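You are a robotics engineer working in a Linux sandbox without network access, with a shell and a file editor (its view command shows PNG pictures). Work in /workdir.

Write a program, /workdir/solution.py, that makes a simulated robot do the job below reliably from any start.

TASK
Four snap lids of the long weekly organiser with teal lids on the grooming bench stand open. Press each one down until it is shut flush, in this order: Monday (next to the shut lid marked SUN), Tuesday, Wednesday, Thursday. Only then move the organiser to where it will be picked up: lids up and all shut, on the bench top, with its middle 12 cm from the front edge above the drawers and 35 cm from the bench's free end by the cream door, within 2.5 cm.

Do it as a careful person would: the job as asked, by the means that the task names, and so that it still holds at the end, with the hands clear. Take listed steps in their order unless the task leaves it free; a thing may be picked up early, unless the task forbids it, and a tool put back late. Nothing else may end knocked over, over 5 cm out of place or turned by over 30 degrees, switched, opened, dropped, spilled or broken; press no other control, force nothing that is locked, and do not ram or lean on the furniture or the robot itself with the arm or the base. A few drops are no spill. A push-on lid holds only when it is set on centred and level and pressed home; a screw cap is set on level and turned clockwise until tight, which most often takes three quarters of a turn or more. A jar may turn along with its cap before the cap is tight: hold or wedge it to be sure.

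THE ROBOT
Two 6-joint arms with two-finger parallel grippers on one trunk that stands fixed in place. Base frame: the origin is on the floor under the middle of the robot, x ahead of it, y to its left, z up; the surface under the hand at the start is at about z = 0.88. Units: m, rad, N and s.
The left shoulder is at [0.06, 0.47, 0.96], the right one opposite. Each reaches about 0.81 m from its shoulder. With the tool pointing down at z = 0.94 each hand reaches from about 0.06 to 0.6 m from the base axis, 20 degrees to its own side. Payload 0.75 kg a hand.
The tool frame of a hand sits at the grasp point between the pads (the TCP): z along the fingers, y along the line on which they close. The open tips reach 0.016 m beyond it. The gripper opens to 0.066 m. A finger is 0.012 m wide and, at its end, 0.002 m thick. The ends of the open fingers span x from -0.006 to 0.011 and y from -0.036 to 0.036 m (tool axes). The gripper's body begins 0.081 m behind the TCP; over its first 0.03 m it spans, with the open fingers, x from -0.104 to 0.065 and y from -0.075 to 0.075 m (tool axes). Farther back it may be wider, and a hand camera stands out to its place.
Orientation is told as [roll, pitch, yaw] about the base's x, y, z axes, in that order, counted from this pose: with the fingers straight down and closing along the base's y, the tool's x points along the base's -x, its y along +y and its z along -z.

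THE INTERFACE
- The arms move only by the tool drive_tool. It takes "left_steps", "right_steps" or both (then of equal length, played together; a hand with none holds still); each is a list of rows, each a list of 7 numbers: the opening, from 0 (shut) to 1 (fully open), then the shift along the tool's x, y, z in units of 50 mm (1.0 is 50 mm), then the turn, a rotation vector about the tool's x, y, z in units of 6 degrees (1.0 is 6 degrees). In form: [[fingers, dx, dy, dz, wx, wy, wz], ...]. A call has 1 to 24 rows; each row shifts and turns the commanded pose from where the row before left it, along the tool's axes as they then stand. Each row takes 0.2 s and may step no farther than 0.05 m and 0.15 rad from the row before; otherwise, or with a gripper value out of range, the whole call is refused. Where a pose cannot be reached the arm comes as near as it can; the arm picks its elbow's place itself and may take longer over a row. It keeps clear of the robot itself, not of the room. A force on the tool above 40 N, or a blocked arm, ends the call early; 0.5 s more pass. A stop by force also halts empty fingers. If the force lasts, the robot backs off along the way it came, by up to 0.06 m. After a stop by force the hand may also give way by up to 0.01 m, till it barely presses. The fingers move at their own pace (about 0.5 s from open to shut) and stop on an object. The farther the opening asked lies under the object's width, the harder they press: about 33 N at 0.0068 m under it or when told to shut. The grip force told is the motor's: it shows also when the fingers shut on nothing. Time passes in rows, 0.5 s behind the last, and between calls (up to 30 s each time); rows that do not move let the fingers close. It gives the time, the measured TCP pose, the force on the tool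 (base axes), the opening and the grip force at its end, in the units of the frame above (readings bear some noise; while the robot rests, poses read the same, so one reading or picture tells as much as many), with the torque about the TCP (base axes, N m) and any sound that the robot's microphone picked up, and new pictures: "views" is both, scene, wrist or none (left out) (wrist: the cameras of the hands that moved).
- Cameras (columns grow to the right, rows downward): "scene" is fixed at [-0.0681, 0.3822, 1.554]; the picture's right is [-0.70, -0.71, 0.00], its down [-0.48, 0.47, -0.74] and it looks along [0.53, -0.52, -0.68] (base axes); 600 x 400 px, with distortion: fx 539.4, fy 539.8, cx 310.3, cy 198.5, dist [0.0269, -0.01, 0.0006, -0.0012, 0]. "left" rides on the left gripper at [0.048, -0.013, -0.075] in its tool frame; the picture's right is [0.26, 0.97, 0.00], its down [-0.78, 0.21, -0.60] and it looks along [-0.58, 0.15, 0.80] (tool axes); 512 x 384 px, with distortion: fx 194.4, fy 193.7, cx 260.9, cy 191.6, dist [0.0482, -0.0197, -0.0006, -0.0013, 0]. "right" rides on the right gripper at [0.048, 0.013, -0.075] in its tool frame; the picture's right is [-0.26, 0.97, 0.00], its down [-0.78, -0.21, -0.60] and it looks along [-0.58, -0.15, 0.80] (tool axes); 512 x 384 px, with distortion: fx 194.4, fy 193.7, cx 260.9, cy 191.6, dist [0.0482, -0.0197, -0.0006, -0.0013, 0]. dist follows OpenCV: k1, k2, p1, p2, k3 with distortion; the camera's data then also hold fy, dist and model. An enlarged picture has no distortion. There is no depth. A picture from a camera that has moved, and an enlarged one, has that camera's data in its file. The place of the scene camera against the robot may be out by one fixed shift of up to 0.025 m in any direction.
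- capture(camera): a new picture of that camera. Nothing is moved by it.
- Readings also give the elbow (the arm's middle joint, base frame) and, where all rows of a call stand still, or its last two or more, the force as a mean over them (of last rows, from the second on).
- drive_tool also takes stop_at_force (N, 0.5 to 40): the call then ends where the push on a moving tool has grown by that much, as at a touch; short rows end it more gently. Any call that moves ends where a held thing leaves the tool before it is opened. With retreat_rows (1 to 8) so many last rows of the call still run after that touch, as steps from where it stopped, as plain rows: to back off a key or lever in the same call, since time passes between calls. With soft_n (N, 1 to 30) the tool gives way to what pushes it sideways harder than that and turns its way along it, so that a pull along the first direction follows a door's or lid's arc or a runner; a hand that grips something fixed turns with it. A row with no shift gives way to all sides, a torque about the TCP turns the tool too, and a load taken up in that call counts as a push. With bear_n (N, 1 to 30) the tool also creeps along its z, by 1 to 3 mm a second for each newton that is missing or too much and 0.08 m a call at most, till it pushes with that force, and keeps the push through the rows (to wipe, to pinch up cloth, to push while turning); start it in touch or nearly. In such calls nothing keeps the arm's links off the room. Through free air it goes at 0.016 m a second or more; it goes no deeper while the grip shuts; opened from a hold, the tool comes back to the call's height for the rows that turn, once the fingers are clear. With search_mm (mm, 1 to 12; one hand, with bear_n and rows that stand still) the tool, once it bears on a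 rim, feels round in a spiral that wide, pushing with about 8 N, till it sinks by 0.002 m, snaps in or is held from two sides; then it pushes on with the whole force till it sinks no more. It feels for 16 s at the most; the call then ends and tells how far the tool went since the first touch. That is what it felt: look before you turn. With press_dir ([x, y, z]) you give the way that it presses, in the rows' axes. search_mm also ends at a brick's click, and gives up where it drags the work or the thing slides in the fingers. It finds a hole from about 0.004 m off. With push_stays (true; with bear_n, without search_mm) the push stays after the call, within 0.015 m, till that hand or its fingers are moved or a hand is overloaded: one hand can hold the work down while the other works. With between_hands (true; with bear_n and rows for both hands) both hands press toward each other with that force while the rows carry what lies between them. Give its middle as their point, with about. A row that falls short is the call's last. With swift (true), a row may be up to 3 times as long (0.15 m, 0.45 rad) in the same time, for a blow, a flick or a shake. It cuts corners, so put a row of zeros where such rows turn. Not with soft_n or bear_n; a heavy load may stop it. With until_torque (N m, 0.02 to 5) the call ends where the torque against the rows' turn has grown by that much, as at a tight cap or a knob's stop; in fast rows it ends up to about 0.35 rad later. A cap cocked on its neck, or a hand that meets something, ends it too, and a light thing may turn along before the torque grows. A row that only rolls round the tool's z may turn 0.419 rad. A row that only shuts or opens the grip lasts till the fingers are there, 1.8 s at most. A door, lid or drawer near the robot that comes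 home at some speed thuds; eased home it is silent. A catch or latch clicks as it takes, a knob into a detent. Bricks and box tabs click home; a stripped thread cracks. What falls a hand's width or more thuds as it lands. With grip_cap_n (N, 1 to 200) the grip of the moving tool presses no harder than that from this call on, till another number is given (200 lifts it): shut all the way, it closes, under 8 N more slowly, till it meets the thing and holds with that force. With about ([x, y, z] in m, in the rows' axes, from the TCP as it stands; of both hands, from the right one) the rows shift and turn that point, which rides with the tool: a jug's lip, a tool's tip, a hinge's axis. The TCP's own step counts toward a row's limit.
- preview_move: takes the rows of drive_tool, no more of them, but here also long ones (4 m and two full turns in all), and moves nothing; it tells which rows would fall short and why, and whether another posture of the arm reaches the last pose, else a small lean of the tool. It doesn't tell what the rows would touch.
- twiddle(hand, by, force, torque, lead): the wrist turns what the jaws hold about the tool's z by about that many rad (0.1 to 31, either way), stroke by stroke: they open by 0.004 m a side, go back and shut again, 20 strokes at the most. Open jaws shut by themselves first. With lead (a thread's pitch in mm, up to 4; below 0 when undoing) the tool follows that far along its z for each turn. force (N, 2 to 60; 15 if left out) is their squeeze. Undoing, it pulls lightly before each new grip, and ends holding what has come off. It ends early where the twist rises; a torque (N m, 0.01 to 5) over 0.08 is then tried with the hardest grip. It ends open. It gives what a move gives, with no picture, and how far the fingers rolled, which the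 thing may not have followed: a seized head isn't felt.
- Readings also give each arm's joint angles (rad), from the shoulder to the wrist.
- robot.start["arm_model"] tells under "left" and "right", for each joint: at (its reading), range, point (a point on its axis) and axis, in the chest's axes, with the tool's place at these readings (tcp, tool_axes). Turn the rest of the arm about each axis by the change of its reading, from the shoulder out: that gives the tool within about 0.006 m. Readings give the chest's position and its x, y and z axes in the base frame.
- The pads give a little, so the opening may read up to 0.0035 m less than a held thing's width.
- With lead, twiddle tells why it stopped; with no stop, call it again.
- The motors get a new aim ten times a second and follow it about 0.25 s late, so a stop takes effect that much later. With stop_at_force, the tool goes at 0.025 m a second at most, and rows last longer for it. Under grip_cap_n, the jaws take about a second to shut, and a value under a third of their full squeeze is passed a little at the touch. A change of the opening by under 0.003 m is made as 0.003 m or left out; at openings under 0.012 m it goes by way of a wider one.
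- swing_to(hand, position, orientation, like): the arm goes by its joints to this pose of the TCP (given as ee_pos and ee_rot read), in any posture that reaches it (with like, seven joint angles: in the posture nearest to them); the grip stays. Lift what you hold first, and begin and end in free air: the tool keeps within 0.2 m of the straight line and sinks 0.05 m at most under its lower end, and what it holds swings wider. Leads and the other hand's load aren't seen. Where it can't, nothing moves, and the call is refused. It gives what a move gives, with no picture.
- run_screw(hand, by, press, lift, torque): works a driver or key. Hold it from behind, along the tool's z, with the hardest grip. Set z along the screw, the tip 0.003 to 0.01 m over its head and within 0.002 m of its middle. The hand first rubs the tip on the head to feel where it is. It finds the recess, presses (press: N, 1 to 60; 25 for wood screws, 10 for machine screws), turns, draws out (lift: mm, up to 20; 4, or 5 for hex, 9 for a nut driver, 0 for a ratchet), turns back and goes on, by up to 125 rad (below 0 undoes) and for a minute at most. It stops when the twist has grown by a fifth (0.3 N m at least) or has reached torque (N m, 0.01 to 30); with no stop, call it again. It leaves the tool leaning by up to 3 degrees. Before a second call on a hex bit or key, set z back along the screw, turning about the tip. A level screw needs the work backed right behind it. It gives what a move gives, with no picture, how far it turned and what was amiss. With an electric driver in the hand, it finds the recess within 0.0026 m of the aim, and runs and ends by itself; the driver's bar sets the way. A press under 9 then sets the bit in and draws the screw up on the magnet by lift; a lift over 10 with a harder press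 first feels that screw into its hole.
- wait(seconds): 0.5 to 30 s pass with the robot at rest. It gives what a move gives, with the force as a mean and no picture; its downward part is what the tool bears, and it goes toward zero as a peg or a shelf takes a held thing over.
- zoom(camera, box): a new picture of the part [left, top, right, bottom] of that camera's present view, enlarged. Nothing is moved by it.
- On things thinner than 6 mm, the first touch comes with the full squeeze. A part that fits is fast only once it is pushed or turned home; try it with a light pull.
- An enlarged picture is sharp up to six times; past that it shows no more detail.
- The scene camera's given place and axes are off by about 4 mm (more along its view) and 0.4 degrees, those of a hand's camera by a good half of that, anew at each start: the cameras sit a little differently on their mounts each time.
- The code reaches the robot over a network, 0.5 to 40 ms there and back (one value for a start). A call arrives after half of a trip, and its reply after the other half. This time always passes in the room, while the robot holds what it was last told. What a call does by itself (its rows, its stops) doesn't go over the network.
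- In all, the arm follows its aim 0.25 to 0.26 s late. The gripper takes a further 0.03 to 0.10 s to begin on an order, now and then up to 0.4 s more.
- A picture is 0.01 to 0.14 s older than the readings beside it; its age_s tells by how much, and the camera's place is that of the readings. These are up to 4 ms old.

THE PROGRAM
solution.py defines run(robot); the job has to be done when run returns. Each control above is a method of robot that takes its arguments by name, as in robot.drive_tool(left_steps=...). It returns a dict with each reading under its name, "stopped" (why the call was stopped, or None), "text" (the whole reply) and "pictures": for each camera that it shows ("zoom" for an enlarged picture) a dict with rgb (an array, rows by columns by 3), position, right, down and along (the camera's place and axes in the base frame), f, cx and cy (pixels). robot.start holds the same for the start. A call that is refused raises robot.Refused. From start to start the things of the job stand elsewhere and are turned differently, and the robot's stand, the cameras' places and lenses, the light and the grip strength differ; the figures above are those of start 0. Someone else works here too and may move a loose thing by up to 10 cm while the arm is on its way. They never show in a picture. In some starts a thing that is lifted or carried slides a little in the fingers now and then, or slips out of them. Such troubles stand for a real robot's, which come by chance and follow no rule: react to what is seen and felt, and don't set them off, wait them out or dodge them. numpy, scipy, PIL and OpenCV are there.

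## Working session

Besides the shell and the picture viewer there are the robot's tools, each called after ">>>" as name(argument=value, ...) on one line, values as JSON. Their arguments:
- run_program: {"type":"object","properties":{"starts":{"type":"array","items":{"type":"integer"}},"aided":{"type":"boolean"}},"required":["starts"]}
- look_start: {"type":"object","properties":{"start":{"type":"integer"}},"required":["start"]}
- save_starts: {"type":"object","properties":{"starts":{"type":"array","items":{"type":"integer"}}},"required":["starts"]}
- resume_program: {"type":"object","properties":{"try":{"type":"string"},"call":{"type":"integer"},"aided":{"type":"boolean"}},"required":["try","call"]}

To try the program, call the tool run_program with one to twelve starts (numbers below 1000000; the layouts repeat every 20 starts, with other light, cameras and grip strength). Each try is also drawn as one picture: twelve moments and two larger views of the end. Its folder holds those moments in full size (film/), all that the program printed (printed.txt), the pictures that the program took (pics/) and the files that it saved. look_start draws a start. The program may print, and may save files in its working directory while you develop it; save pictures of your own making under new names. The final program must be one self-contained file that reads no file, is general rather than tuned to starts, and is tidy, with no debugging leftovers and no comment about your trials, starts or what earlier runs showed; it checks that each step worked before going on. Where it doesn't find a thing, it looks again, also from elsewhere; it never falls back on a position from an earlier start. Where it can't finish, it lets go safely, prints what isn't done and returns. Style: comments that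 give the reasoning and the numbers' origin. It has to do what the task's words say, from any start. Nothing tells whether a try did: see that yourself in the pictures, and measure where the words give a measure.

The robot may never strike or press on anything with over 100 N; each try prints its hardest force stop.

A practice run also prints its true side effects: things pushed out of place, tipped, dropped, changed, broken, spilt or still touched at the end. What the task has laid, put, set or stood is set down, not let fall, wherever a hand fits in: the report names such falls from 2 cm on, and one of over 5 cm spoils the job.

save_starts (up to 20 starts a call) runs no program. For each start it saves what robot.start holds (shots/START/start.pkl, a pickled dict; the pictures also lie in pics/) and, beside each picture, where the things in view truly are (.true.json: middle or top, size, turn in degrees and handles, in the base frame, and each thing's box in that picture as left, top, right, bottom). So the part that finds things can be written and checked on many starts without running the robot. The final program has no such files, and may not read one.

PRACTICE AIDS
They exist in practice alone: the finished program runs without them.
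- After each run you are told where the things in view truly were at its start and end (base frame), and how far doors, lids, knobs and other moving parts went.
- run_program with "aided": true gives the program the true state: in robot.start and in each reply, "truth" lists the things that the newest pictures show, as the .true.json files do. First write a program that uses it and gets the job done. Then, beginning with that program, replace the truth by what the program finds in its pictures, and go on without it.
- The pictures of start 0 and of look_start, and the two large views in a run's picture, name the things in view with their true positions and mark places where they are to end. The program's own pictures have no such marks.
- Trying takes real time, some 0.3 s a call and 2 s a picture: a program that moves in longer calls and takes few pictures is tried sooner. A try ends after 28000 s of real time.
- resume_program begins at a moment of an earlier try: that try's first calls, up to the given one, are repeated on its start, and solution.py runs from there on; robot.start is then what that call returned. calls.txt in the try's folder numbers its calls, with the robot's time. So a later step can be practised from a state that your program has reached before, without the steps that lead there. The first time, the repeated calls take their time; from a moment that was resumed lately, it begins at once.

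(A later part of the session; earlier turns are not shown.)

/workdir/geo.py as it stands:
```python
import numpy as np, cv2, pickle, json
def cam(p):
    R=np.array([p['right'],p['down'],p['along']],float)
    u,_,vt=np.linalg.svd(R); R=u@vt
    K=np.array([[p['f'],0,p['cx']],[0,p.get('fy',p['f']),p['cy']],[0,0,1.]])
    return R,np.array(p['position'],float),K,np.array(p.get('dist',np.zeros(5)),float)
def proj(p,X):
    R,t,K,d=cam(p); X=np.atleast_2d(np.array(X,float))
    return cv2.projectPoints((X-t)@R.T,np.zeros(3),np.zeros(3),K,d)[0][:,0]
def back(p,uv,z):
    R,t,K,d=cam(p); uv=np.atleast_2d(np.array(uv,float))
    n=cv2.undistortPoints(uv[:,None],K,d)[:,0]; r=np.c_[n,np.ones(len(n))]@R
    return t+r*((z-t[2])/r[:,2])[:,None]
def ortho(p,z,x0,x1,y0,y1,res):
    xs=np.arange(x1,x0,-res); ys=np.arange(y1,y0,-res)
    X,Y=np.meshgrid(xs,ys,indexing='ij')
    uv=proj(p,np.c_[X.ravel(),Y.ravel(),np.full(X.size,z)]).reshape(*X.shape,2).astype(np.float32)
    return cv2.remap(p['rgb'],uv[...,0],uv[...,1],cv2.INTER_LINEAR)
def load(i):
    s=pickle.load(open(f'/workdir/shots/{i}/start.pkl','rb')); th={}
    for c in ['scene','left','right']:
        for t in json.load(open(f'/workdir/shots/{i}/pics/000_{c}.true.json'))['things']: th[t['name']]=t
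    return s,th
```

View /tmp/o.png

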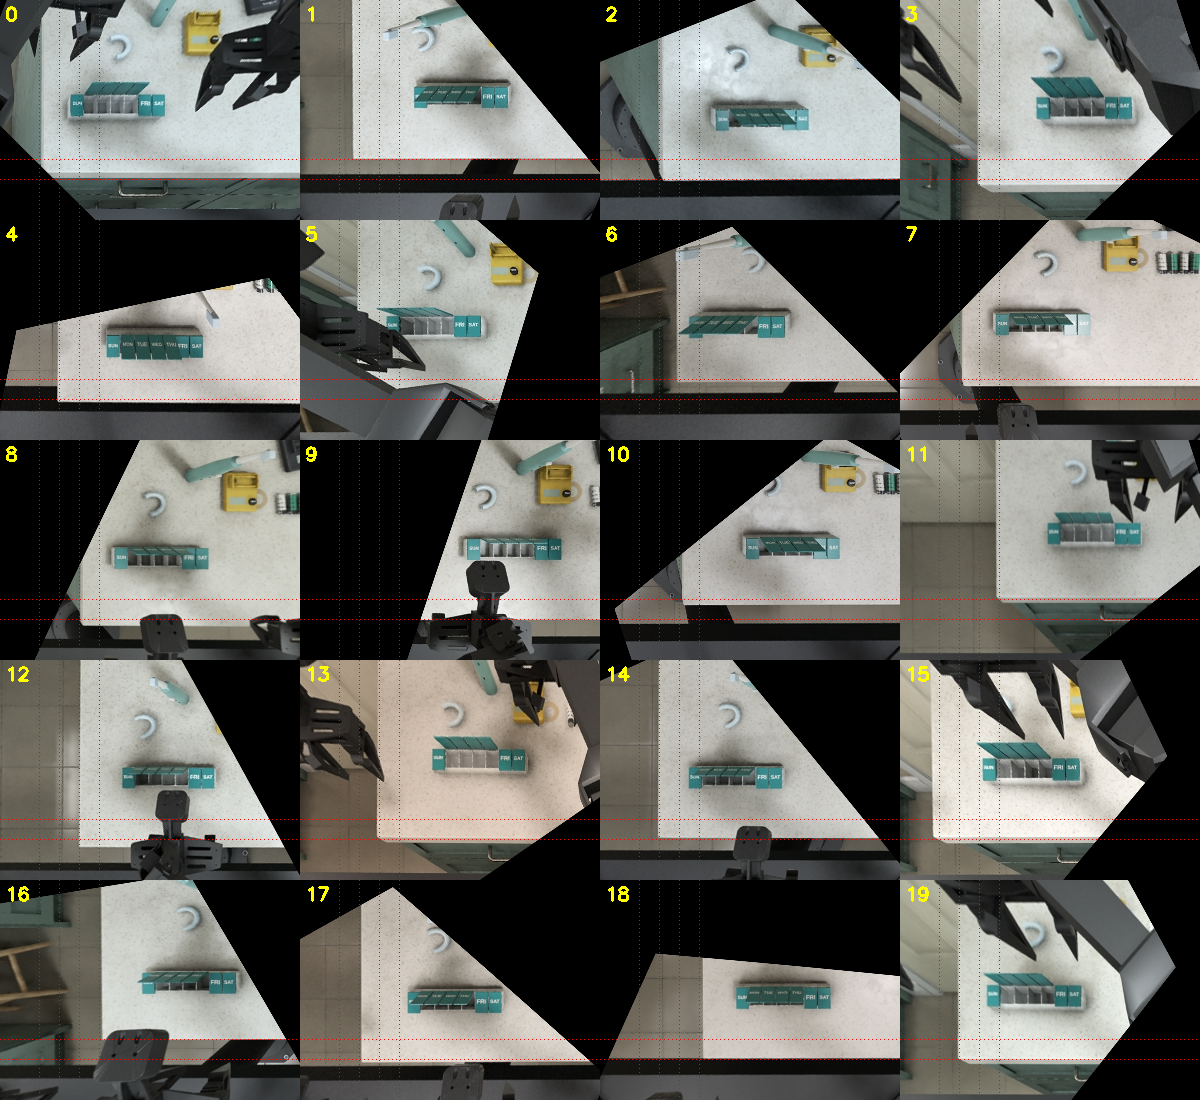

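View /workdir/runs/002_start1/pics/000_scene.png

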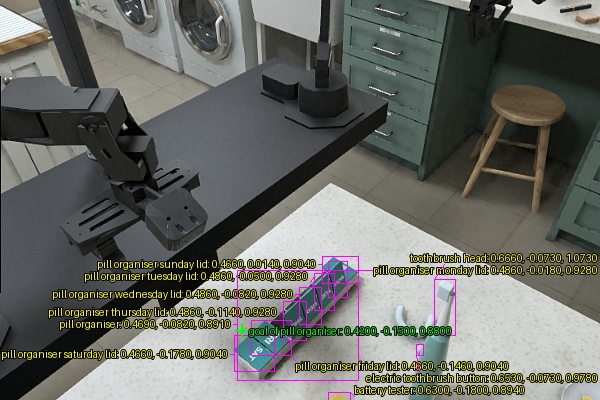

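```bash
cd /workdir; python3 -c "
from geo import *
from PIL import Image
o=[]
for i in [0,1,3,5,8,13]:
    s,th=load(i); o.append(np.hstack([s['pictures']['left']['rgb'],s['pictures']['right']['rgb']]))
Image.fromarray(np.vstack(o[:3])).save('/tmp/o.png')
s,th=load(0)
Image.fromarray(s['pictures']['left']['rgb']).crop((0,10,256,202)).resize((1024,768),Image.BICUBIC).save('/tmp/o2.png')
"; cat shots/1/pics/000_right.true.json
```

```text
{"time_s": 0.0, "things": [{"name": "pill organiser monday lid", "centre": [0.486, -0.018, 0.928], "handles": [[0.48, -0.018, 0.951]], "moves": "turns", "axis": [0.0, 1.0, 0.0], "pivot": [0.491, -0.018, 0.903], "now": 75.0, "shut_open": [0.0, 120.0]}, {"name": "pill organiser tuesday lid", "centre": [0.486, -0.05, 0.928], "handles": [[0.48, -0.05, 0.951]], "moves": "turns", "axis": [0.0, 1.0, 0.0], "pivot": [0.491, -0.05, 0.903], "now": 75.0, "shut_open": [0.0, 120.0]}, {"name": "pill organiser wednesday lid", "centre": [0.486, -0.082, 0.928], "handles": [[0.48, -0.082, 0.951]], "moves": "turns", "axis": [0.0, 1.0, 0.0], "pivot": [0.491, -0.082, 0.903], "now": 75.0, "shut_open": [0.0, 120.0]}, {"name": "pill organiser thursday lid", "centre": [0.486, -0.114, 0.928], "handles": [[0.48, -0.114, 0.951]], "moves": "turns", "axis": [0.0, 1.0, 0.0], "pivot": [0.491, -0.114, 0.903], "now": 75.0, "shut_open": [0.0, 120.0]}, {"name": "pill organiser", "centre": [0.469, -0.082, 0.891], "size": [0.224, 0.044, 0.022], "yaw": -90.0, "tilt": 0, "foot_top_z": [0.88, 0.902], "box": [295, 111, 482, 191]}, {"name": "pill organiser saturday lid", "centre": [0.466, -0.178, 0.904], "handles": [[0.442, -0.178, 0.904]], "moves": "turns", "axis": [0.0, 1.0, 0.0], "pivot": [0.491, -0.178, 0.903], "now": -0.0, "shut_open": [0.0, 120.0], "box": [298, 157, 325, 192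]}, {"name": "pill organiser friday lid", "centre": [0.466, -0.146, 0.904], "handles": [[0.442, -0.146, 0.904]], "moves": "turns", "axis": [0.0, 1.0, 0.0], "pivot": [0.491, -0.146, 0.903], "now": -0.0, "shut_open": [0.0, 120.0], "box": [322, 155, 344, 187]}, {"name": "battery tester test button", "centre": [0.606, -0.202, 0.899], "handles": [[0.606, -0.202, 0.901]], "moves": "slides", "axis": [0.0, 0.0, -1.0], "now": -0.0, "shut_open": [0.0, 0.003], "box": [303, 234, 313, 243]}, {"name": "pill organiser sunday lid", "centre": [0.466, 0.014, 0.904], "handles": [[0.442, 0.014, 0.904]], "moves": "turns", "axis": [0.0, 1.0, 0.0], "pivot": [0.492, 0.014, 0.903], "now": -0.0, "shut_open": [0.0, 120.0], "box": [458, 111, 496, 141]}, {"name": "white aa cell", "centre": [0.6, -0.282, 0.887], "size": [0.05, 0.014, 0.014], "yaw": -175.0, "tilt": 0, "foot_top_z": [0.88, 0.894], "box": [258, 229, 273, 250]}, {"name": "green aa cell", "centre": [0.6, -0.308, 0.887], "size": [0.05, 0.014, 0.014], "yaw": -178.0, "tilt": 0, "foot_top_z": [0.88, 0.894], "box": [245, 232, 260, 253]}, {"name": "white aa cell", "centre": [0.6, -0.334, 0.887], "size": [0.05, 0.014, 0.014], "yaw": 179.0, "tilt": 0, "foot_top_z": [0.88, 0.894], "box": [232, 235, 248, 255]}, {"name": "battery tester", "centre": [0.63, -0.18, 0.894], "size": [0.075, 0.095, 0.028], "yaw": -90.0, "tilt": 0, "foot_top_z": [0.88, 0.908], "box": [297, 217, 342, 262]}, {"name": "green aa cell", "centre": [0.6, -0.36, 0.887], "size": [0.05, 0.014, 0.014], "yaw": 176.0, "tilt": 0, "foot_top_z": [0.88, 0.894], "box": [221, 237, 235, 258]}, {"name": "electric toothbrush button", "centre": [0.653, -0.073, 0.978], "handles": [[0.65, -0.073, 0.978]], "moves": "slides", "axis": [1.0, 0.0, 0.0], "now": -0.0, "shut_open": [0.0, 0.003]}, {"name":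 "toothbrush head", "centre": [0.666, -0.073, 1.073], "size": [0.013, 0.02, 0.074], "yaw": -90.0, "tilt": 0, "foot_top_z": [1.036, 1.11], "box": [428, 335, 481, 395]}]}
```

View /tmp/o.png

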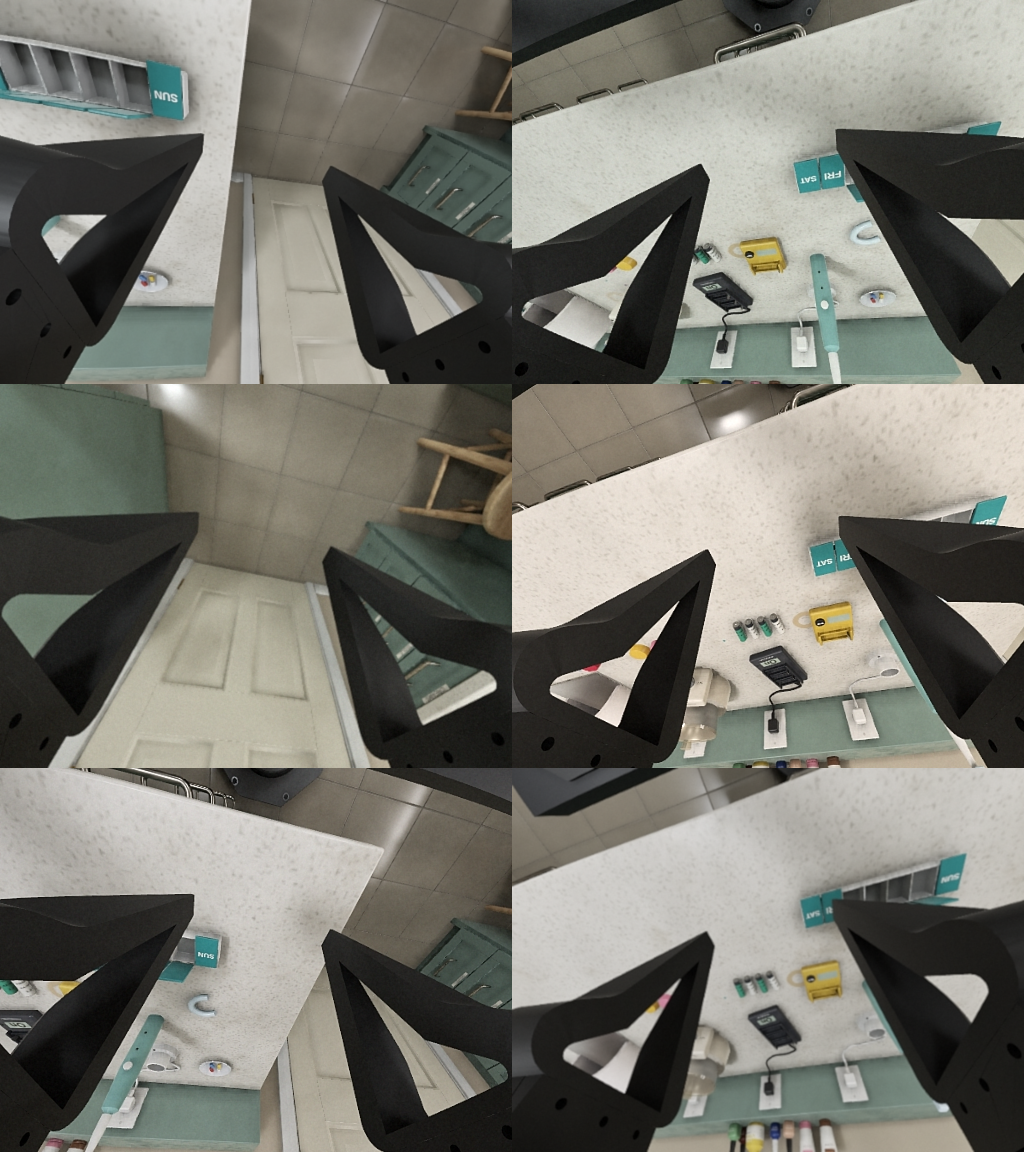

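```bash
cd /workdir; cat > lib0.py <<'E'
import numpy as np, cv2, pickle
from scipy.spatial.transform import Rotation as Rot
DOWN=np.diag([-1.,1,-1])
def rot_of(rpy): return Rot.from_euler('xyz',rpy).as_matrix()@DOWN
def rpy_of(R): return Rot.from_matrix(R@DOWN).as_euler('xyz')
LOG=[]
class A:
    def __init__(s,robot,side):
        s.r=robot; s.side=side; s.last=robot.start
        s.p,s.R=s.pose(); s.open=1.0
    def pose(s): return np.array(s.last[s.side+'_ee_pos']),rot_of(s.last[s.side+'_ee_rot'])
    def go(s,pts,R=None,step=0.03,hold=0,opening=None,tag='',**kw):
        if opening is not None: s.open=opening
        rows=[]; pts=np.atleast_2d(np.array(pts,float))
        R=s.R if R is None else R
        for p in pts:
            rv=Rot.from_matrix(s.R.T@R).as_rotvec()
            n=int(max(1,np.ceil(np.linalg.norm(p-s.p)/step),np.ceil(np.linalg.norm(rv)/0.13)))
            d=(p-s.p)/n
            for i in range(n):
                rows.append([s.open,*(s.R.T@d/0.05),*(rv/n/np.radians(6))])
                s.R=s.R@Rot.from_rotvec(rv/n).as_matrix()
            s.p=p
        rows+=[[s.open,0,0,0,0,0,0]]*hold
        rows=[[float(v) for v in r] for r in rows]
        while rows:
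            k=dict(kw)
            if len(rows)>24: k.pop('views',None)
            s.last=s.r.drive_tool(**{s.side+'_steps':rows[:24]},**k); rows=rows[24:]
        p,Rm=s.pose()
        extra=[l for l in s.last['text'].split('\n') if not l.startswith(('left_','right_','chest','time_s'))]
        print(tag,'t',s.last['time_s'],'cmd',s.p.round(4),'err',((p-s.p)*1000).round(1),'rot',np.degrees(Rot.from_matrix(Rm@s.R.T).as_rotvec()).round(1),'F',s.last[s.side+'_contact_force'],'op',s.last[s.side+'_opening'],s.last['stopped'],extra, [k for k in s.last if not k.startswith(('left','right','chest'))] if not LOG else '')
        LOG.append((tag,s.last))
        return s.last
def truth(r):
    t=r.get('truth')
    if isinstance(t,dict): t=t.get('things',t)
    return t
def lids(r):
    t=truth(r)
    if not t: return None
    return [(x['name'][15:18],x.get('now')) if 'lid' in x['name'] else (x['centre'],x['yaw'],x['tilt']) for x in t if 'pill' in x['name']]
E
cat > exp1.py <<'E'
def run(robot):
    print(str(robot.start.get('truth'))[:600])
    t={x['name']:x for x in truth(robot.start)}
    c=np.array(t['pill organiser']['centre'])
    L=A(robot,'left'); R=A(robot,'right')
    R.go([0.25,-0.3,1.1],tag='park')
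    L.go([c[0]+0.04,c[1]+0.03,1.03],rot_of([0,0,0]),tag='look',opening=0,views='both')
    L.go(L.p,tag='still',hold=2)
    L.go(L.p,tag='still',hold=2)
    for k in range(3): L.go(L.p+[0,0,-0.002],tag='small')
    for k in range(3): L.go(L.p+[0.002,0,0],tag='small')
    L.go([c[0]+0.04,c[1]+0.064,0.975],tag='near',views='both')
    LOG.append(('zoom',robot.zoom(camera='scene',box=[120,160,330,340])))
    L.go([c[0]+0.04,c[1]+0.064,1.0],rot_of([0,0,-np.pi/2]),tag='yaw',views='both')
    L.go([c[0]+0.04,c[1]+0.064,1.0],rot_of([0,0,np.pi/2]),tag='yaw',views='both')
    print(L.last['text'])
    pickle.dump(LOG,open('log.pkl','wb'))
E
cat lib0.py exp1.py > solution.py
```

```text
(no output)
```

>>> run_program(starts=[0], aided=true)

```text
start 0: the program ran to its end; ended at 21 s after 15 calls; force stops 0; side effects: none; picture: runs/003_start0/film.png
truly, at the start (base frame, m): pill organiser monday lid middle [0.416, 0.144, 0.928], turned to 75.0 degrees (shut 0.0, open 120.0); pill organiser tuesday lid middle [0.416, 0.112, 0.928], turned to 75.0 degrees (shut 0.0, open 120.0); pill organiser wednesday lid middle [0.416, 0.08, 0.928], turned to 75.0 degrees (shut 0.0, open 120.0); pill organiser thursday lid middle [0.416, 0.048, 0.928], turned to 75.0 degrees (shut 0.0, open 120.0); pill organiser middle [0.399, 0.08, 0.891], turned -90.0 degrees; grooming bench top [0.55, -0.968, 0.88], turned 180.0 degrees; pill organiser sunday lid middle [0.396, 0.176, 0.904], turned to -0.0 degrees (shut 0.0, open 120.0); pill organiser saturday lid middle [0.396, -0.016, 0.904], turned to -0.0 degrees (shut 0.0, open 120.0); pill organiser friday lid middle [0.396, 0.016, 0.904], turned to -0.0 degrees (shut 0.0, open 120.0); night guard middle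 [0.555, 0.061, 0.886], turned -160.0 degrees; electric toothbrush button middle [0.603, -0.025, 0.978], slid to -0.0 (shut 0.0, open 0.003); toothbrush head middle [0.616, -0.025, 1.073], turned -90.0 degrees; battery tester test button middle [0.556, -0.152, 0.899], slid to -0.0 (shut 0.0, open 0.003); dental drawer middle [0.445, -0.055, 0.752], slid to 0.0 (shut 0.0, open 0.39); electric toothbrush middle [0.62, -0.025, 0.966], turned -90.0 degrees; battery tester middle [0.58, -0.13, 0.894], turned -90.0 degrees
truly, at the end (base frame, m): pill organiser monday lid middle [0.416, 0.144, 0.928], turned to 75.0 degrees (shut 0.0, open 120.0); pill organiser tuesday lid middle [0.416, 0.112, 0.928], turned to 75.0 degrees (shut 0.0, open 120.0); pill organiser wednesday lid middle [0.416, 0.08, 0.928], turned to 75.0 degrees (shut 0.0, open 120.0); pill organiser thursday lid middle [0.416, 0.048, 0.928], turned to 75.0 degrees (shut 0.0, open 120.0); pill organiser middle [0.399, 0.08, 0.891], turned -90.0 degrees; pill organiser sunday lid middle [0.396, 0.176, 0.904], turned to -0.0 degrees (shut 0.0, open 120.0); pill organiser friday lid middle [0.396, 0.016, 0.904], turned to -0.0 degrees (shut 0.0, open 120.0); night guard middle [0.555, 0.061, 0.886], turned -160.0 degrees; pill organiser saturday lid middle [0.396, -0.016, 0.904], turned to -0.0 degrees (shut 0.0, open 120.0); electric toothbrush button middle [0.603, -0.025, 0.978], slid to -0.0 (shut 0.0, open 0.003); electric toothbrush middle [0.62, -0.025, 0.966], turned -90.0 degrees; toothbrush head middle [0.616, -0.025, 1.073], turned -90.0 degrees; dental drawer middle [0.445, -0.055, 0.752], slid to 0.0 (shut 0.0, open 0.39); battery tester middle [0.58, -0.13, 0.894], turned -90.0 degrees; battery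 tester test button middle [0.556, -0.152, 0.899], slid to -0.0 (shut 0.0, open 0.003); yellow caplet middle [0.789, 0.109, 0.887], turned -172.0 degrees
truly, parts that move: pill organiser monday lid turns from 0 (shut) to 120 (open) degrees: 75 at the start, 75 to 75 on the way, 75 at the end; pill organiser tuesday lid turns from 0 (shut) to 120 (open) degrees: 75 at the start, 75 to 75 on the way, 75 at the end; pill organiser wednesday lid turns from 0 (shut) to 120 (open) degrees: 75 at the start, 75 to 75 on the way, 75 at the end; pill organiser thursday lid turns from 0 (shut) to 120 (open) degrees: 75 at the start, 75 to 75 on the way, 75 at the end; pill organiser sunday lid turns from 0 (shut) to 120 (open) degrees: -0 at the start, -0 to -0 on the way, -0 at the end; pill organiser saturday lid turns from 0 (shut) to 120 (open) degrees: -0 at the start, -0 to -0 on the way, -0 at the end; pill organiser friday lid turns from 0 (shut) to 120 (open) degrees: -0 at the start, -0 to -0 on the way, -0 at the end; electric toothbrush button slides from 0 (shut) to 3 (open) mm: -0 at the start, -0 to -0 on the way, -0 at the end
 [ 0.2 -0.2  0.2] F [-15.3, 13.4, -7.1] op 0.0 None ["left joints allow a turn about the tool's z of: [3.665, -2.269]"] 
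small t 7.3 cmd [0.439 0.11  1.028] err [1.4 0.1 3.1] rot [ 0.1 -0.3  0.2] F [5.4, -4.1, 6.6] op 0.0 None ["left joints allow a turn about the tool's z of: [3.665, -2.269]"] 
small t 8.0 cmd [0.439 0.11  1.026] err [ 1.3  0.2 -0.1] rot [0.3 0.  0.2] F [8.0, -7.4, 7.3] op 0.0 None ["left joints allow a turn about the tool's z of: [3.665, -2.269]"] 
small t 8.7 cmd [0.439 0.11  1.024] err [ 1.4  0.  -1.3] rot [0.5 0.1 0.1] F [10.1, -8.8, 7.5] op 0.0 None ["left joints allow a turn about the tool's z of: [3.665, -2.269]"] 
small t 9.5 cmd [0.441 0.11  1.024] err [-0.8  0.1 -0.3] rot [0.4 0.  0.2] F [-18.0, 16.8, -10.1] op 0.0 None ["left joints allow a turn about the tool's z of: [3.665, -2.269]"] 
small t 10.2 cmd [0.443 0.11  1.024] err [-0.9 -1.9  2.6] rot [ 0.1 -0.2  0.2] F [-20.6, 17.7, -10.0] op 0.0 None ["left joints allow a turn about the tool's z of: [3.665, -2.269]"] 
small t 11.1 cmd [0.445 0.11  1.024] err [-0.2 -1.5  2.2] rot [ 0.2 -0.2  0.2] F [-21.3, 18.8, -10.2] op 0.0 None ["left joints allow a turn about the tool's z of: [3.665, -2.269]"] 
near t 12.0 cmd [0.439 0.144 0.975] err [  0.2  -2.2 -15.2] rot [1.5 1.2 0.2] F [18.2, -15.4, 3.0] op 0.0 None ["left joints allow a turn about the tool's z of: [3.665, -2.269]"] 
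yaw t 15.2 cmd [0.439 0.144 1.   ] err [  0.2  -0.  -17. ] rot [1.2 1.3 0.4] F [-1.2, 1.0, -6.7] op 0.0 None ["left joints allow a turn about the tool's z of: [2.094, -3.84]"] 
yaw t 21.3 cmd [0.439 0.144 1.   ] err [  1.6  -0.4 -12.2] rot [ 1.   0.8 -0.2] F [10.8, -8.8, 0.4] op 0.0 None ["left joints allow a turn about the tool's z of: [5.236, -0.698]"] 
time_s: 21.3
left_ee_pos: [0.4406, 0.1436, 0.9878]
left_ee_rot: [0.014, -0.018, 1.567]
left_contact_force: [10.8, -8.8, 0.4]
left_moment: [0.0, 0.15, -0.01]
left_opening: 0.0
left_grasp_force: 24.9
left_joint angles: [0.71, 0.543, 0.0, 1.025, -0.003, 1.597, 2.278]
left_elbow: [0.2159, 0.3358, 1.186]
right_ee_pos: [0.2505, -0.3012, 1.0975]
right_ee_rot: [-0.002, 0.011, -0.002]
right_contact_force: [3.7, 3.9, 0.1]
right_moment: [0.08, -0.13, -0.03]
right_opening: 0.066
right_grasp_force: 0.1
right_joint angles: [0.721, -0.333, 0.0, 1.789, 0.005, 1.695, 0.723]
right_elbow: [0.029, -0.4969, 1.263]
left joints allow a turn about the tool's z of: [5.236, -0.698]
chest position: [-0.0001, -0.0001, 0.96]
chest axes: [[1.0, 0.0, 0.0], [0.0, 1.0, 0.0], [0.0, 0.0, 1.0]]
```

```bash
cd /workdir; head -c 2500 runs/003_start0/printed.txt; ls runs/003_start0 runs/003_start0/pics; cat runs/003_start0/calls.txt | cut -c1-200
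```

```text
[{'name': 'pill organiser monday lid', 'centre': [0.416, 0.144, 0.928], 'handles': [[0.41, 0.144, 0.951]], 'moves': 'turns', 'axis': [0.0, 1.0, 0.0], 'pivot': [0.422, 0.144, 0.903], 'now': 75.0, 'shut_open': [0.0, 120.0]}, {'name': 'pill organiser tuesday lid', 'centre': [0.416, 0.112, 0.928], 'handles': [[0.41, 0.112, 0.951]], 'moves': 'turns', 'axis': [0.0, 1.0, 0.0], 'pivot': [0.422, 0.112, 0.903], 'now': 75.0, 'shut_open': [0.0, 120.0]}, {'name': 'pill organiser wednesday lid', 'centre': [0.416, 0.08, 0.928], 'handles': [[0.41, 0.08, 0.951]], 'moves': 'turns', 'axis': [0.0, 1.0, 0.0], 'piv
park t 2.5 cmd [ 0.25 -0.3   1.1 ] err [ 2.   1.4 -1.9] rot [0.7 0.  0.1] F [8.3, 8.3, 5.9] op 0.066 None ["right joints allow a turn about the tool's z of: [2.269, -3.665]"] ['stopped', 'text', 'time_s', 'truth', 'pictures']
look t 4.3 cmd [0.439 0.11  1.03 ] err [0.  2.4 1.6] rot [ 0.3 -0.1  0.2] F [-17.3, 17.8, -9.5] op 0.0 None ["left joints allow a turn about the tool's z of: [3.665, -2.269]"] 
still t 5.4 cmd [0.439 0.11  1.03 ] err [0.8 1.3 1.7] rot [ 0.2 -0.1  0.2] F [-18.6, 18.3, -10.0] op 0.0 None ["left joints allow a turn about the tool's z of: [3.665, -2.269]"] 
still t 6.5 cmd [0.439 0.11  1.03 ] err [0.9 1.2 1.7] rot [ 0.2 -0.2  0.2] F [-15.3, 13.4, -7.1] op 0.0 None ["left joints allow a turn about the tool's z of: [3.665, -2.269]"] 
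small t 7.3 cmd [0.439 0.11  1.028] err [1.4 0.1 3.1] rot [ 0.1 -0.3  0.2] F [5.4, -4.1, 6.6] op 0.0 None ["left joints allow a turn about the tool's z of: [3.665, -2.269]"] 
small t 8.0 cmd [0.439 0.11  1.026] err [ 1.3  0.2 -0.1] rot [0.3 0.  0.2] F [8.0, -7.4, 7.3] op 0.0 None ["left joints allow a turn about the tool's z of: [3.665, -2.269]"] 
small t 8.7 cmd [0.439 0.11  1.024] err [ 1.4  0.  -1.3] rot [0.5 0.1 0.1] F [10.1, -8.8, 7.5] op 0.0 None ["left joints allow a turn about the tool's z of: [3.665, -2.269]"] 
small t 9.5 cmd [0.441 0.11  1.024] err [-0.8  0.1 -0.3] rot [0.4 0.  0.2] F [-18.0, 16.8, -10.1] op 0.0 None ["left joints allow a turn about the tool's z of: [3.665, -2.269]"] 
small t 10.2 cmd [0.443 0.11  1.024] err [-0.9 -1.9  2.6] rot [ 0.1 -0.2  0.2] F [-20.6, 17.7, -10.0] op 0.0 None ["left joints allow a turn about the tool's z of: [3.665, -2.269]"] 
small t 11.1 cmd [0.445 0.11  1.024] err [-0.2 -1.5  2.2] rot [ 0.2 -0.2  0.2] F [-21.3, 18.8, -10.2] op 0.0 None ["left joints allow a turn about the tool's z of: [3.665, -2.269]"] 
near t 12.0 cmd [0.439 0.144 0.975] err [  0.2  -2.2 -15.2] rot [1.5runs/003_start0:
calls.txt
film
film.png
log.pkl
pics
printed.txt
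solution.py

runs/003_start0/pics:
000_left.json
000_left.png
000_right.json
000_right.png
000_scene.json
000_scene.png
002_left.json
002_left.png
002_scene.json
002_scene.png
012_left.json
012_left.png
012_scene.json
012_scene.png
013_zoom.json
013_zoom.png
014_left.json
014_left.png
014_scene.json
014_scene.png
017_left.json
017_left.png
017_scene.json
017_scene.png
1 2.5 s drive_tool
2 4.3 s drive_tool
3 5.4 s drive_tool
4 6.5 s drive_tool
5 7.3 s drive_tool
6 8.0 s drive_tool
7 8.7 s drive_tool
8 9.5 s drive_tool
9 10.2 s drive_tool
10 11.1 s drive_tool
11 12.0 s drive_tool
12 12.1 s zoom
13 15.2 s drive_tool
14 20.5 s drive_tool
15 21.3 s drive_tool
```

View /workdir/runs/003_start0/film.png

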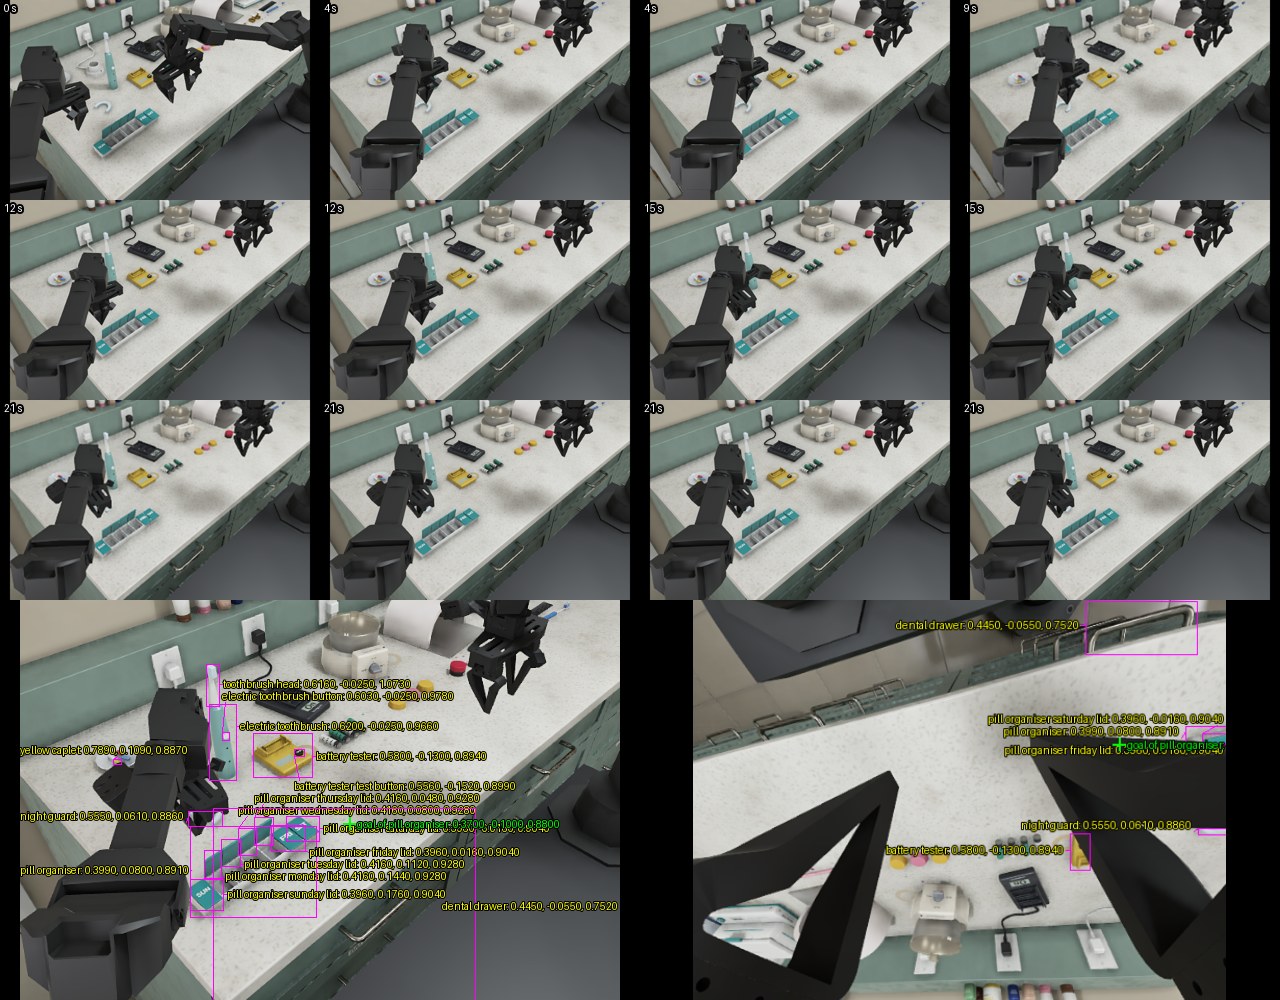

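```bash
cd /workdir/runs/003_start0/pics; python3 -c "
from PIL import Image
import numpy as np
a=[np.array(Image.open(f).convert('RGB')) for f in ['002_left.png','012_left.png','014_left.png','017_left.png']]
Image.fromarray(np.vstack([np.hstack(a[:2]),np.hstack(a[2:])])).save('/tmp/o.png')
print(Image.open('013_zoom.png').size)
"; cat 013_zoom.json
```

```text
(600, 396)
{"position": [-0.0681, 0.3822, 1.554], "right": [-0.7006, -0.7135, 0.0], "down": [-0.4822, 0.4734, -0.7371], "along": [0.526, -0.5164, -0.6757], "f": 1188.8, "cx": 487.0, "cy": 84.6, "age_s": 0.117}
```

View /tmp/o.png

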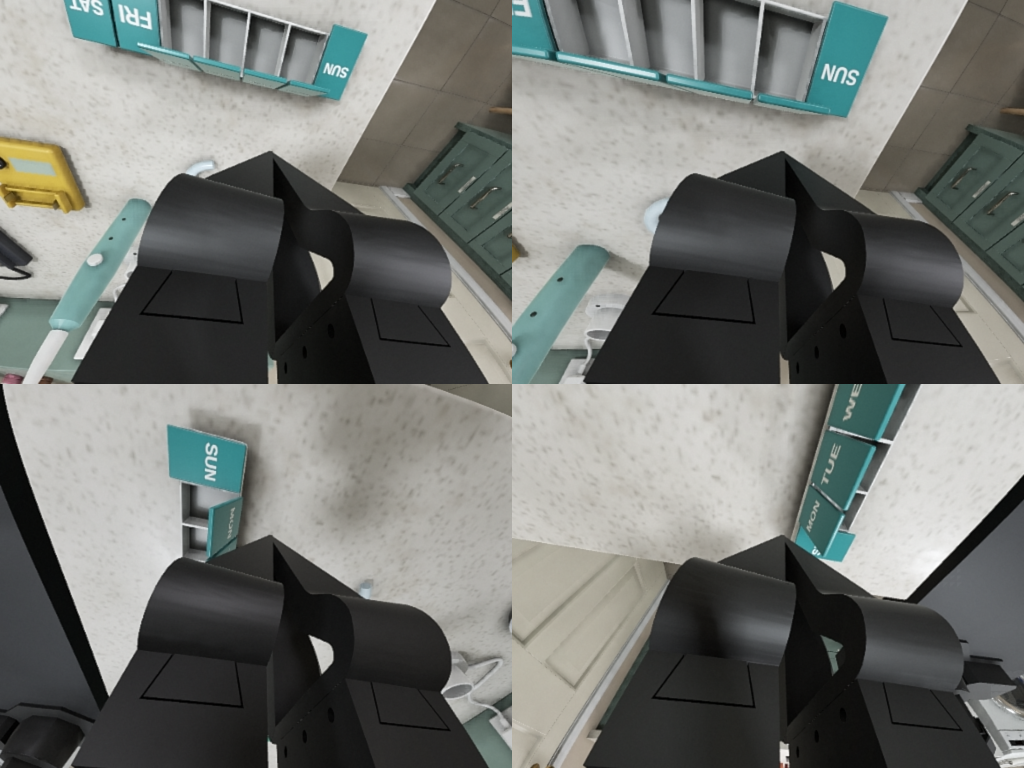

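View /workdir/runs/003_start0/pics/013_zoom.png

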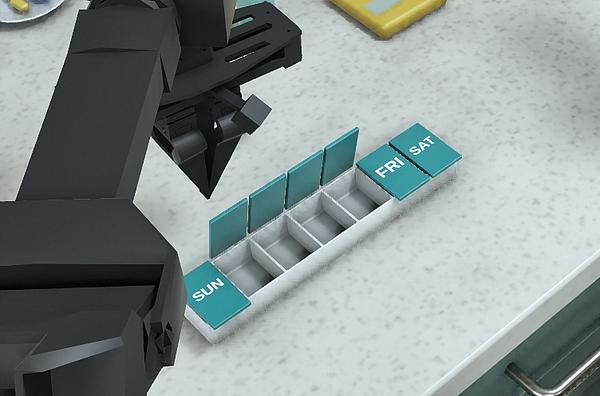

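```bash
cd /workdir; cat >> lib0.py <<'E'
class Kin:
    def __init__(s,m):
        k=[0,1,3,4,5,6]
        s.at=np.array(m['at'])[k]; s.rng=np.array(m['range'])[k]
        s.pt=np.array(m['point'])[k]+[0,0,0.96]; s.ax=np.array(m['axis'])[k]; s.ax/=np.linalg.norm(s.ax,axis=1)[:,None]
        s.tcp=np.array(m['tcp'])+[0,0,0.96]; u,_,vt=np.linalg.svd(np.array(m['tool_axes']).T); s.R=u@vt
    def fk(s,q):
        R=np.eye(3); t=np.zeros(3); P=[];Ax=[]
        for i in range(6):
            P.append(R@s.pt[i]+t); Ax.append(R@s.ax[i])
            Ri=cv2.Rodrigues(s.ax[i]*(q[i]-s.at[i]))[0]
            t=t+R@(s.pt[i]-Ri@s.pt[i]); R=R@Ri
        p=R@s.tcp+t; P=np.array(P);Ax=np.array(Ax)
        return p,R@s.R,np.vstack([np.cross(Ax,p-P).T,Ax.T])
    def ik(s,p,R,q):
        q=np.array(q,float)
        for _ in range(50):
            p0,R0,J=s.fk(q); e=np.r_[p-p0,cv2.Rodrigues(R@R0.T)[0].ravel()]
            if np.abs(e).max()<1e-6: break
            d=np.linalg.solve(J.T@J+1e-6*np.eye(6),J.T@e); q+=d*min(1,0.3/np.abs(d).max())
        return q
E
python3 - <<'E'
import re
s=open('/workdir/lib0.py').read()
s=s.replace("LOG.append((tag,s.last))","LOG.append((tag,s.last,s.side,s.p.copy(),s.R.copy()))")
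s=s.replace("'time_s'))]","'time_s','left joints','right joints'))]")
open('/workdir/lib0.py','w').write(s)
E
cat > exp2.py <<'E'
def run(robot):
    L=A(robot,'left'); R=A(robot,'right')
    LOG.append(('start',robot.start))
    L.go([0.25,0.35,1.1],tag='park')
    R.go([0.42,-0.15,1.06],rot_of([0.25,-0.25,0]),tag='look',opening=0)
    for d in ([0,0,-1],[-1,0,0],[0,0,1],[1,0,0],[0,0,-1],[0,1,0],[0,-1,0],[-1,0,0],[0,0,-1]):
        for k in range(6): R.go(R.p+np.array(d)*0.005,tag='s%s'%d)
    R.go(R.p,hold=5,tag='hold')
    R.go(R.p+[0.04,0,0.04],step=0.004,tag='slow')
    R.go(R.p+[0,0,-0.04],step=0.004,tag='slow')
    R.go(R.p+[-0.04,0,0],step=0.004,tag='slow')
    R.go(R.p+[0.04,0,0.04],step=0.02,tag='fast')
    R.go(R.p+[0,0,-0.04],step=0.02,tag='fast')
    R.go(R.p+[-0.04,0,0],step=0.02,tag='fast')
    R.last=robot.wait(seconds=3)
    R.go(R.p,hold=1,tag='hold')
    pickle.dump(LOG,open('log.pkl','wb'))
E
cat lib0.py exp2.py > solution.py
```

```text
(no output)
```

>>> run_program(starts=[9])

```text
start 9: the program ran to its end; ended at 63 s after 65 calls; force stops 0; side effects: none; picture: runs/004_start9/film.png
truly, at the start (base frame, m): pill organiser monday lid middle [0.443, -0.11, 0.928], turned to 75.0 degrees (shut 0.0, open 120.0); pill organiser tuesday lid middle [0.443, -0.142, 0.928], turned to 75.0 degrees (shut 0.0, open 120.0); pill organiser wednesday lid middle [0.443, -0.174, 0.928], turned to 75.0 degrees (shut 0.0, open 120.0); pill organiser thursday lid middle [0.443, -0.206, 0.928], turned to 75.0 degrees (shut 0.0, open 120.0); pill organiser middle [0.426, -0.174, 0.891], turned -90.0 degrees; pill organiser sunday lid middle [0.423, -0.078, 0.904], turned to -0.0 degrees (shut 0.0, open 120.0); pill organiser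 saturday lid middle [0.423, -0.27, 0.904], turned to -0.0 degrees (shut 0.0, open 120.0); pill organiser friday lid middle [0.423, -0.238, 0.904], turned to -0.0 degrees (shut 0.0, open 120.0); green aa cell middle [0.55, -0.408, 0.887], turned -178.0 degrees; white aa cell middle [0.55, -0.434, 0.887], turned 179.0 degrees; white aa cell middle [0.55, -0.382, 0.887], turned -175.0 degrees; green aa cell middle [0.55, -0.46, 0.887], turned 176.0 degrees; battery tester test button middle [0.556, -0.302, 0.899], slid to -0.0 (shut 0.0, open 0.003); toothbrush head middle [0.616, -0.206, 1.073], turned -90.0 degrees; night guard middle [0.555, -0.12, 0.886], turned -160.0 degrees; yellow wax tablet middle [0.55, -0.59, 0.886], turned 180.0 degrees
truly, at the end (base frame, m): pill organiser monday lid middle [0.443, -0.11, 0.928], turned to 75.0 degrees (shut 0.0, open 120.0); pill organiser tuesday lid middle [0.443, -0.142, 0.928], turned to 75.0 degrees (shut 0.0, open 120.0); pill organiser wednesday lid middle [0.443, -0.174, 0.928], turned to 75.0 degrees (shut 0.0, open 120.0); pill organiser thursday lid middle [0.443, -0.206, 0.928], turned to 75.0 degrees (shut 0.0, open 120.0); pill organiser middle [0.426, -0.174, 0.891], turned -90.0 degrees; pill organiser sunday lid middle [0.423, -0.078, 0.904], turned to -0.0 degrees (shut 0.0, open 120.0); pill organiser friday lid middle [0.423, -0.238, 0.904], turned to -0.0 degrees (shut 0.0, open 120.0); pill organiser saturday lid middle [0.423, -0.27, 0.904], turned to -0.0 degrees (shut 0.0, open 120.0); night guard middle [0.555, -0.12, 0.886], turned -160.0 degrees; electric toothbrush button middle [0.603, -0.206, 0.978], slid to -0.0 (shut 0.0, open 0.003); electric toothbrush middle [0.62, -0.206, 0.966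], turned -90.0 degrees; battery tester test button middle [0.556, -0.302, 0.899], slid to -0.0 (shut 0.0, open 0.003); dental drawer middle [0.445, -0.205, 0.752], slid to 0.0 (shut 0.0, open 0.39); battery tester middle [0.58, -0.28, 0.894], turned -90.0 degrees; toothbrush head middle [0.616, -0.206, 1.073], turned -90.0 degrees; tester bay spring middle [0.604, -0.255, 0.904], slid to -0.0 (shut 0.0, open 0.003)
truly, parts that move: pill organiser monday lid turns from 0 (shut) to 120 (open) degrees: 75 at the start, 75 to 75 on the way, 75 at the end; pill organiser tuesday lid turns from 0 (shut) to 120 (open) degrees: 75 at the start, 75 to 75 on the way, 75 at the end; pill organiser wednesday lid turns from 0 (shut) to 120 (open) degrees: 75 at the start, 75 to 75 on the way, 75 at the end; pill organiser thursday lid turns from 0 (shut) to 120 (open) degrees: 75 at the start, 75 to 75 on the way, 75 at the end; pill organiser sunday lid turns from 0 (shut) to 120 (open) degrees: -0 at the start, -0 to -0 on the way, -0 at the end; pill organiser saturday lid turns from 0 (shut) to 120 (open) degrees: -0 at the start, -0 to -0 on the way, -0 at the end; pill organiser friday lid turns from 0 (shut) to 120 (open) degrees: -0 at the start, -0 to -0 on the way, -0 at the end; battery tester test button slides from 0 (shut) to 3 (open) mm: -0 at the start, -0 to -0 on the way, -0 at the end
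 [ 0.42 -0.15  1.03] err [  1.7   2.9 -12.9] rot [-1.5  1.   0.2] F [13.4, 13.1, 3.9] op 0.0 None [] 
s[-1, 0, 0] t 36.5 cmd [ 0.415 -0.15   1.03 ] err [  3.9   0.9 -12.4] rot [-1.5  1.   0.2] F [14.7, 12.0, 3.3] op 0.0 None [] 
s[-1, 0, 0] t 37.2 cmd [ 0.41 -0.15  1.03] err [  2.6   0.8 -12.3] rot [-1.3  1.   0.2] F [14.0, 11.8, 3.8] op 0.0 None [] 
s[-1, 0, 0] t 38.0 cmd [ 0.405 -0.15   1.03 ] err [  3.5   0.5 -12.1] rot [-1.5  1.   0.2] F [13.6, 12.1, 3.9] op 0.0 None [] 
s[-1, 0, 0] t 38.7 cmd [ 0.4  -0.15  1.03] err [  3.6   1.  -12.1] rot [-1.5  1.   0. ] F [13.6, 11.9, 3.0] op 0.0 None [] 
s[-1, 0, 0] t 39.4 cmd [ 0.395 -0.15   1.03 ] err [  3.6   0.9 -12.1] rot [-1.5  1.   0.2] F [13.8, 11.4, 3.3] op 0.0 None [] 
s[-1, 0, 0] t 40.1 cmd [ 0.39 -0.15  1.03] err [  3.3   0.6 -11.9] rot [-1.5  0.9  0.2] F [13.1, 10.9, 4.0] op 0.0 None [] 
s[0, 0, -1] t 40.8 cmd [ 0.39  -0.15   1.025] err [ 3.6  0.6 -9.2] rot [-1.4  0.8  0.2] F [12.2, 10.4, 4.1] op 0.0 None [] 
s[0, 0, -1] t 41.6 cmd [ 0.39 -0.15  1.02] err [ 3.2  0.4 -7.9] rot [-1.3  0.7  0.2] F [10.9, 10.4, 4.4] op 0.0 None [] 
s[0, 0, -1] t 42.3 cmd [ 0.39  -0.15   1.015] err [ 3.1  0.4 -7. ] rot [-1.2  0.5  0.1] F [10.8, 7.9, 4.6] op 0.0 None [] 
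s[0, 0, -1] t 43.0 cmd [ 0.39 -0.15  1.01] err [ 2.6  0.2 -6.1] rot [-1.1  0.5  0.1] F [10.3, 7.4, 3.5] op 0.0 None [] 
s[0, 0, -1] t 43.7 cmd [ 0.39  -0.15   1.005] err [ 2.5 -0.1 -4.6] rot [-1.   0.3  0.1] F [8.1, 7.4, 4.5] op 0.0 None [] 
s[0, 0, -1] t 44.4 cmd [ 0.39 -0.15  1.  ] err [ 2.5  0.  -2.4] rot [-0.8  0.1  0.1] F [6.7, 5.8, 4.7] op 0.0 None [] 
hold t 46.2 cmd [ 0.39 -0.15  1.  ] err [ 2.4 -0.1 -2.8] rot [-0.8  0.1  0.2] F [6.4, 5.1, 4.7] op 0.0 None [] 
slow t 49.7 cmd [ 0.43 -0.15  1.04] err [-1.4  0.3  0.2] rot [-0.5 -0.2  0.2] F [-13.3, -9.7, -6.3] op 0.0 None [] 
slow t 52.4 cmd [ 0.43 -0.15  1.  ] err [0.4 0.  5.1] rot [-0.2 -0.5  0.2] F [0.6, 2.3, 6.6] op 0.0 None [] 
slow t 54.9 cmd [ 0.39 -0.15  1.  ] err [  1.8  -0.7 -11. ] rot [-1.5  0.9  0.2] F [12.7, 11.4, 2.4] op 0.0 None [] 
fast t 56.0 cmd [ 0.43 -0.15  1.04] err [-3.5 -1.6 -1. ] rot [-0.5 -0.2  0.2] F [-12.6, -10.0, -5.3] op 0.0 None [] 
fast t 57.2 cmd [ 0.43 -0.15  1.  ] err [-1.2 -0.7  4.5] rot [-0.3 -0.5  0.1] F [1.0, 1.9, 5.6] op 0.0 None [] 
fast t 58.1 cmd [ 0.39 -0.15  1.  ] err [  2.4   0.  -11.7] rot [-1.4  0.9  0.2] F [13.4, 11.6, 1.8] op 0.0 None [] 
hold t 62.5 cmd [ 0.39 -0.15  1.  ] err [  1.4  -0.3 -12.1] rot [-1.5  0.8  0.2] F [10.8, 8.5, 1.2] op 0.0 None []
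```

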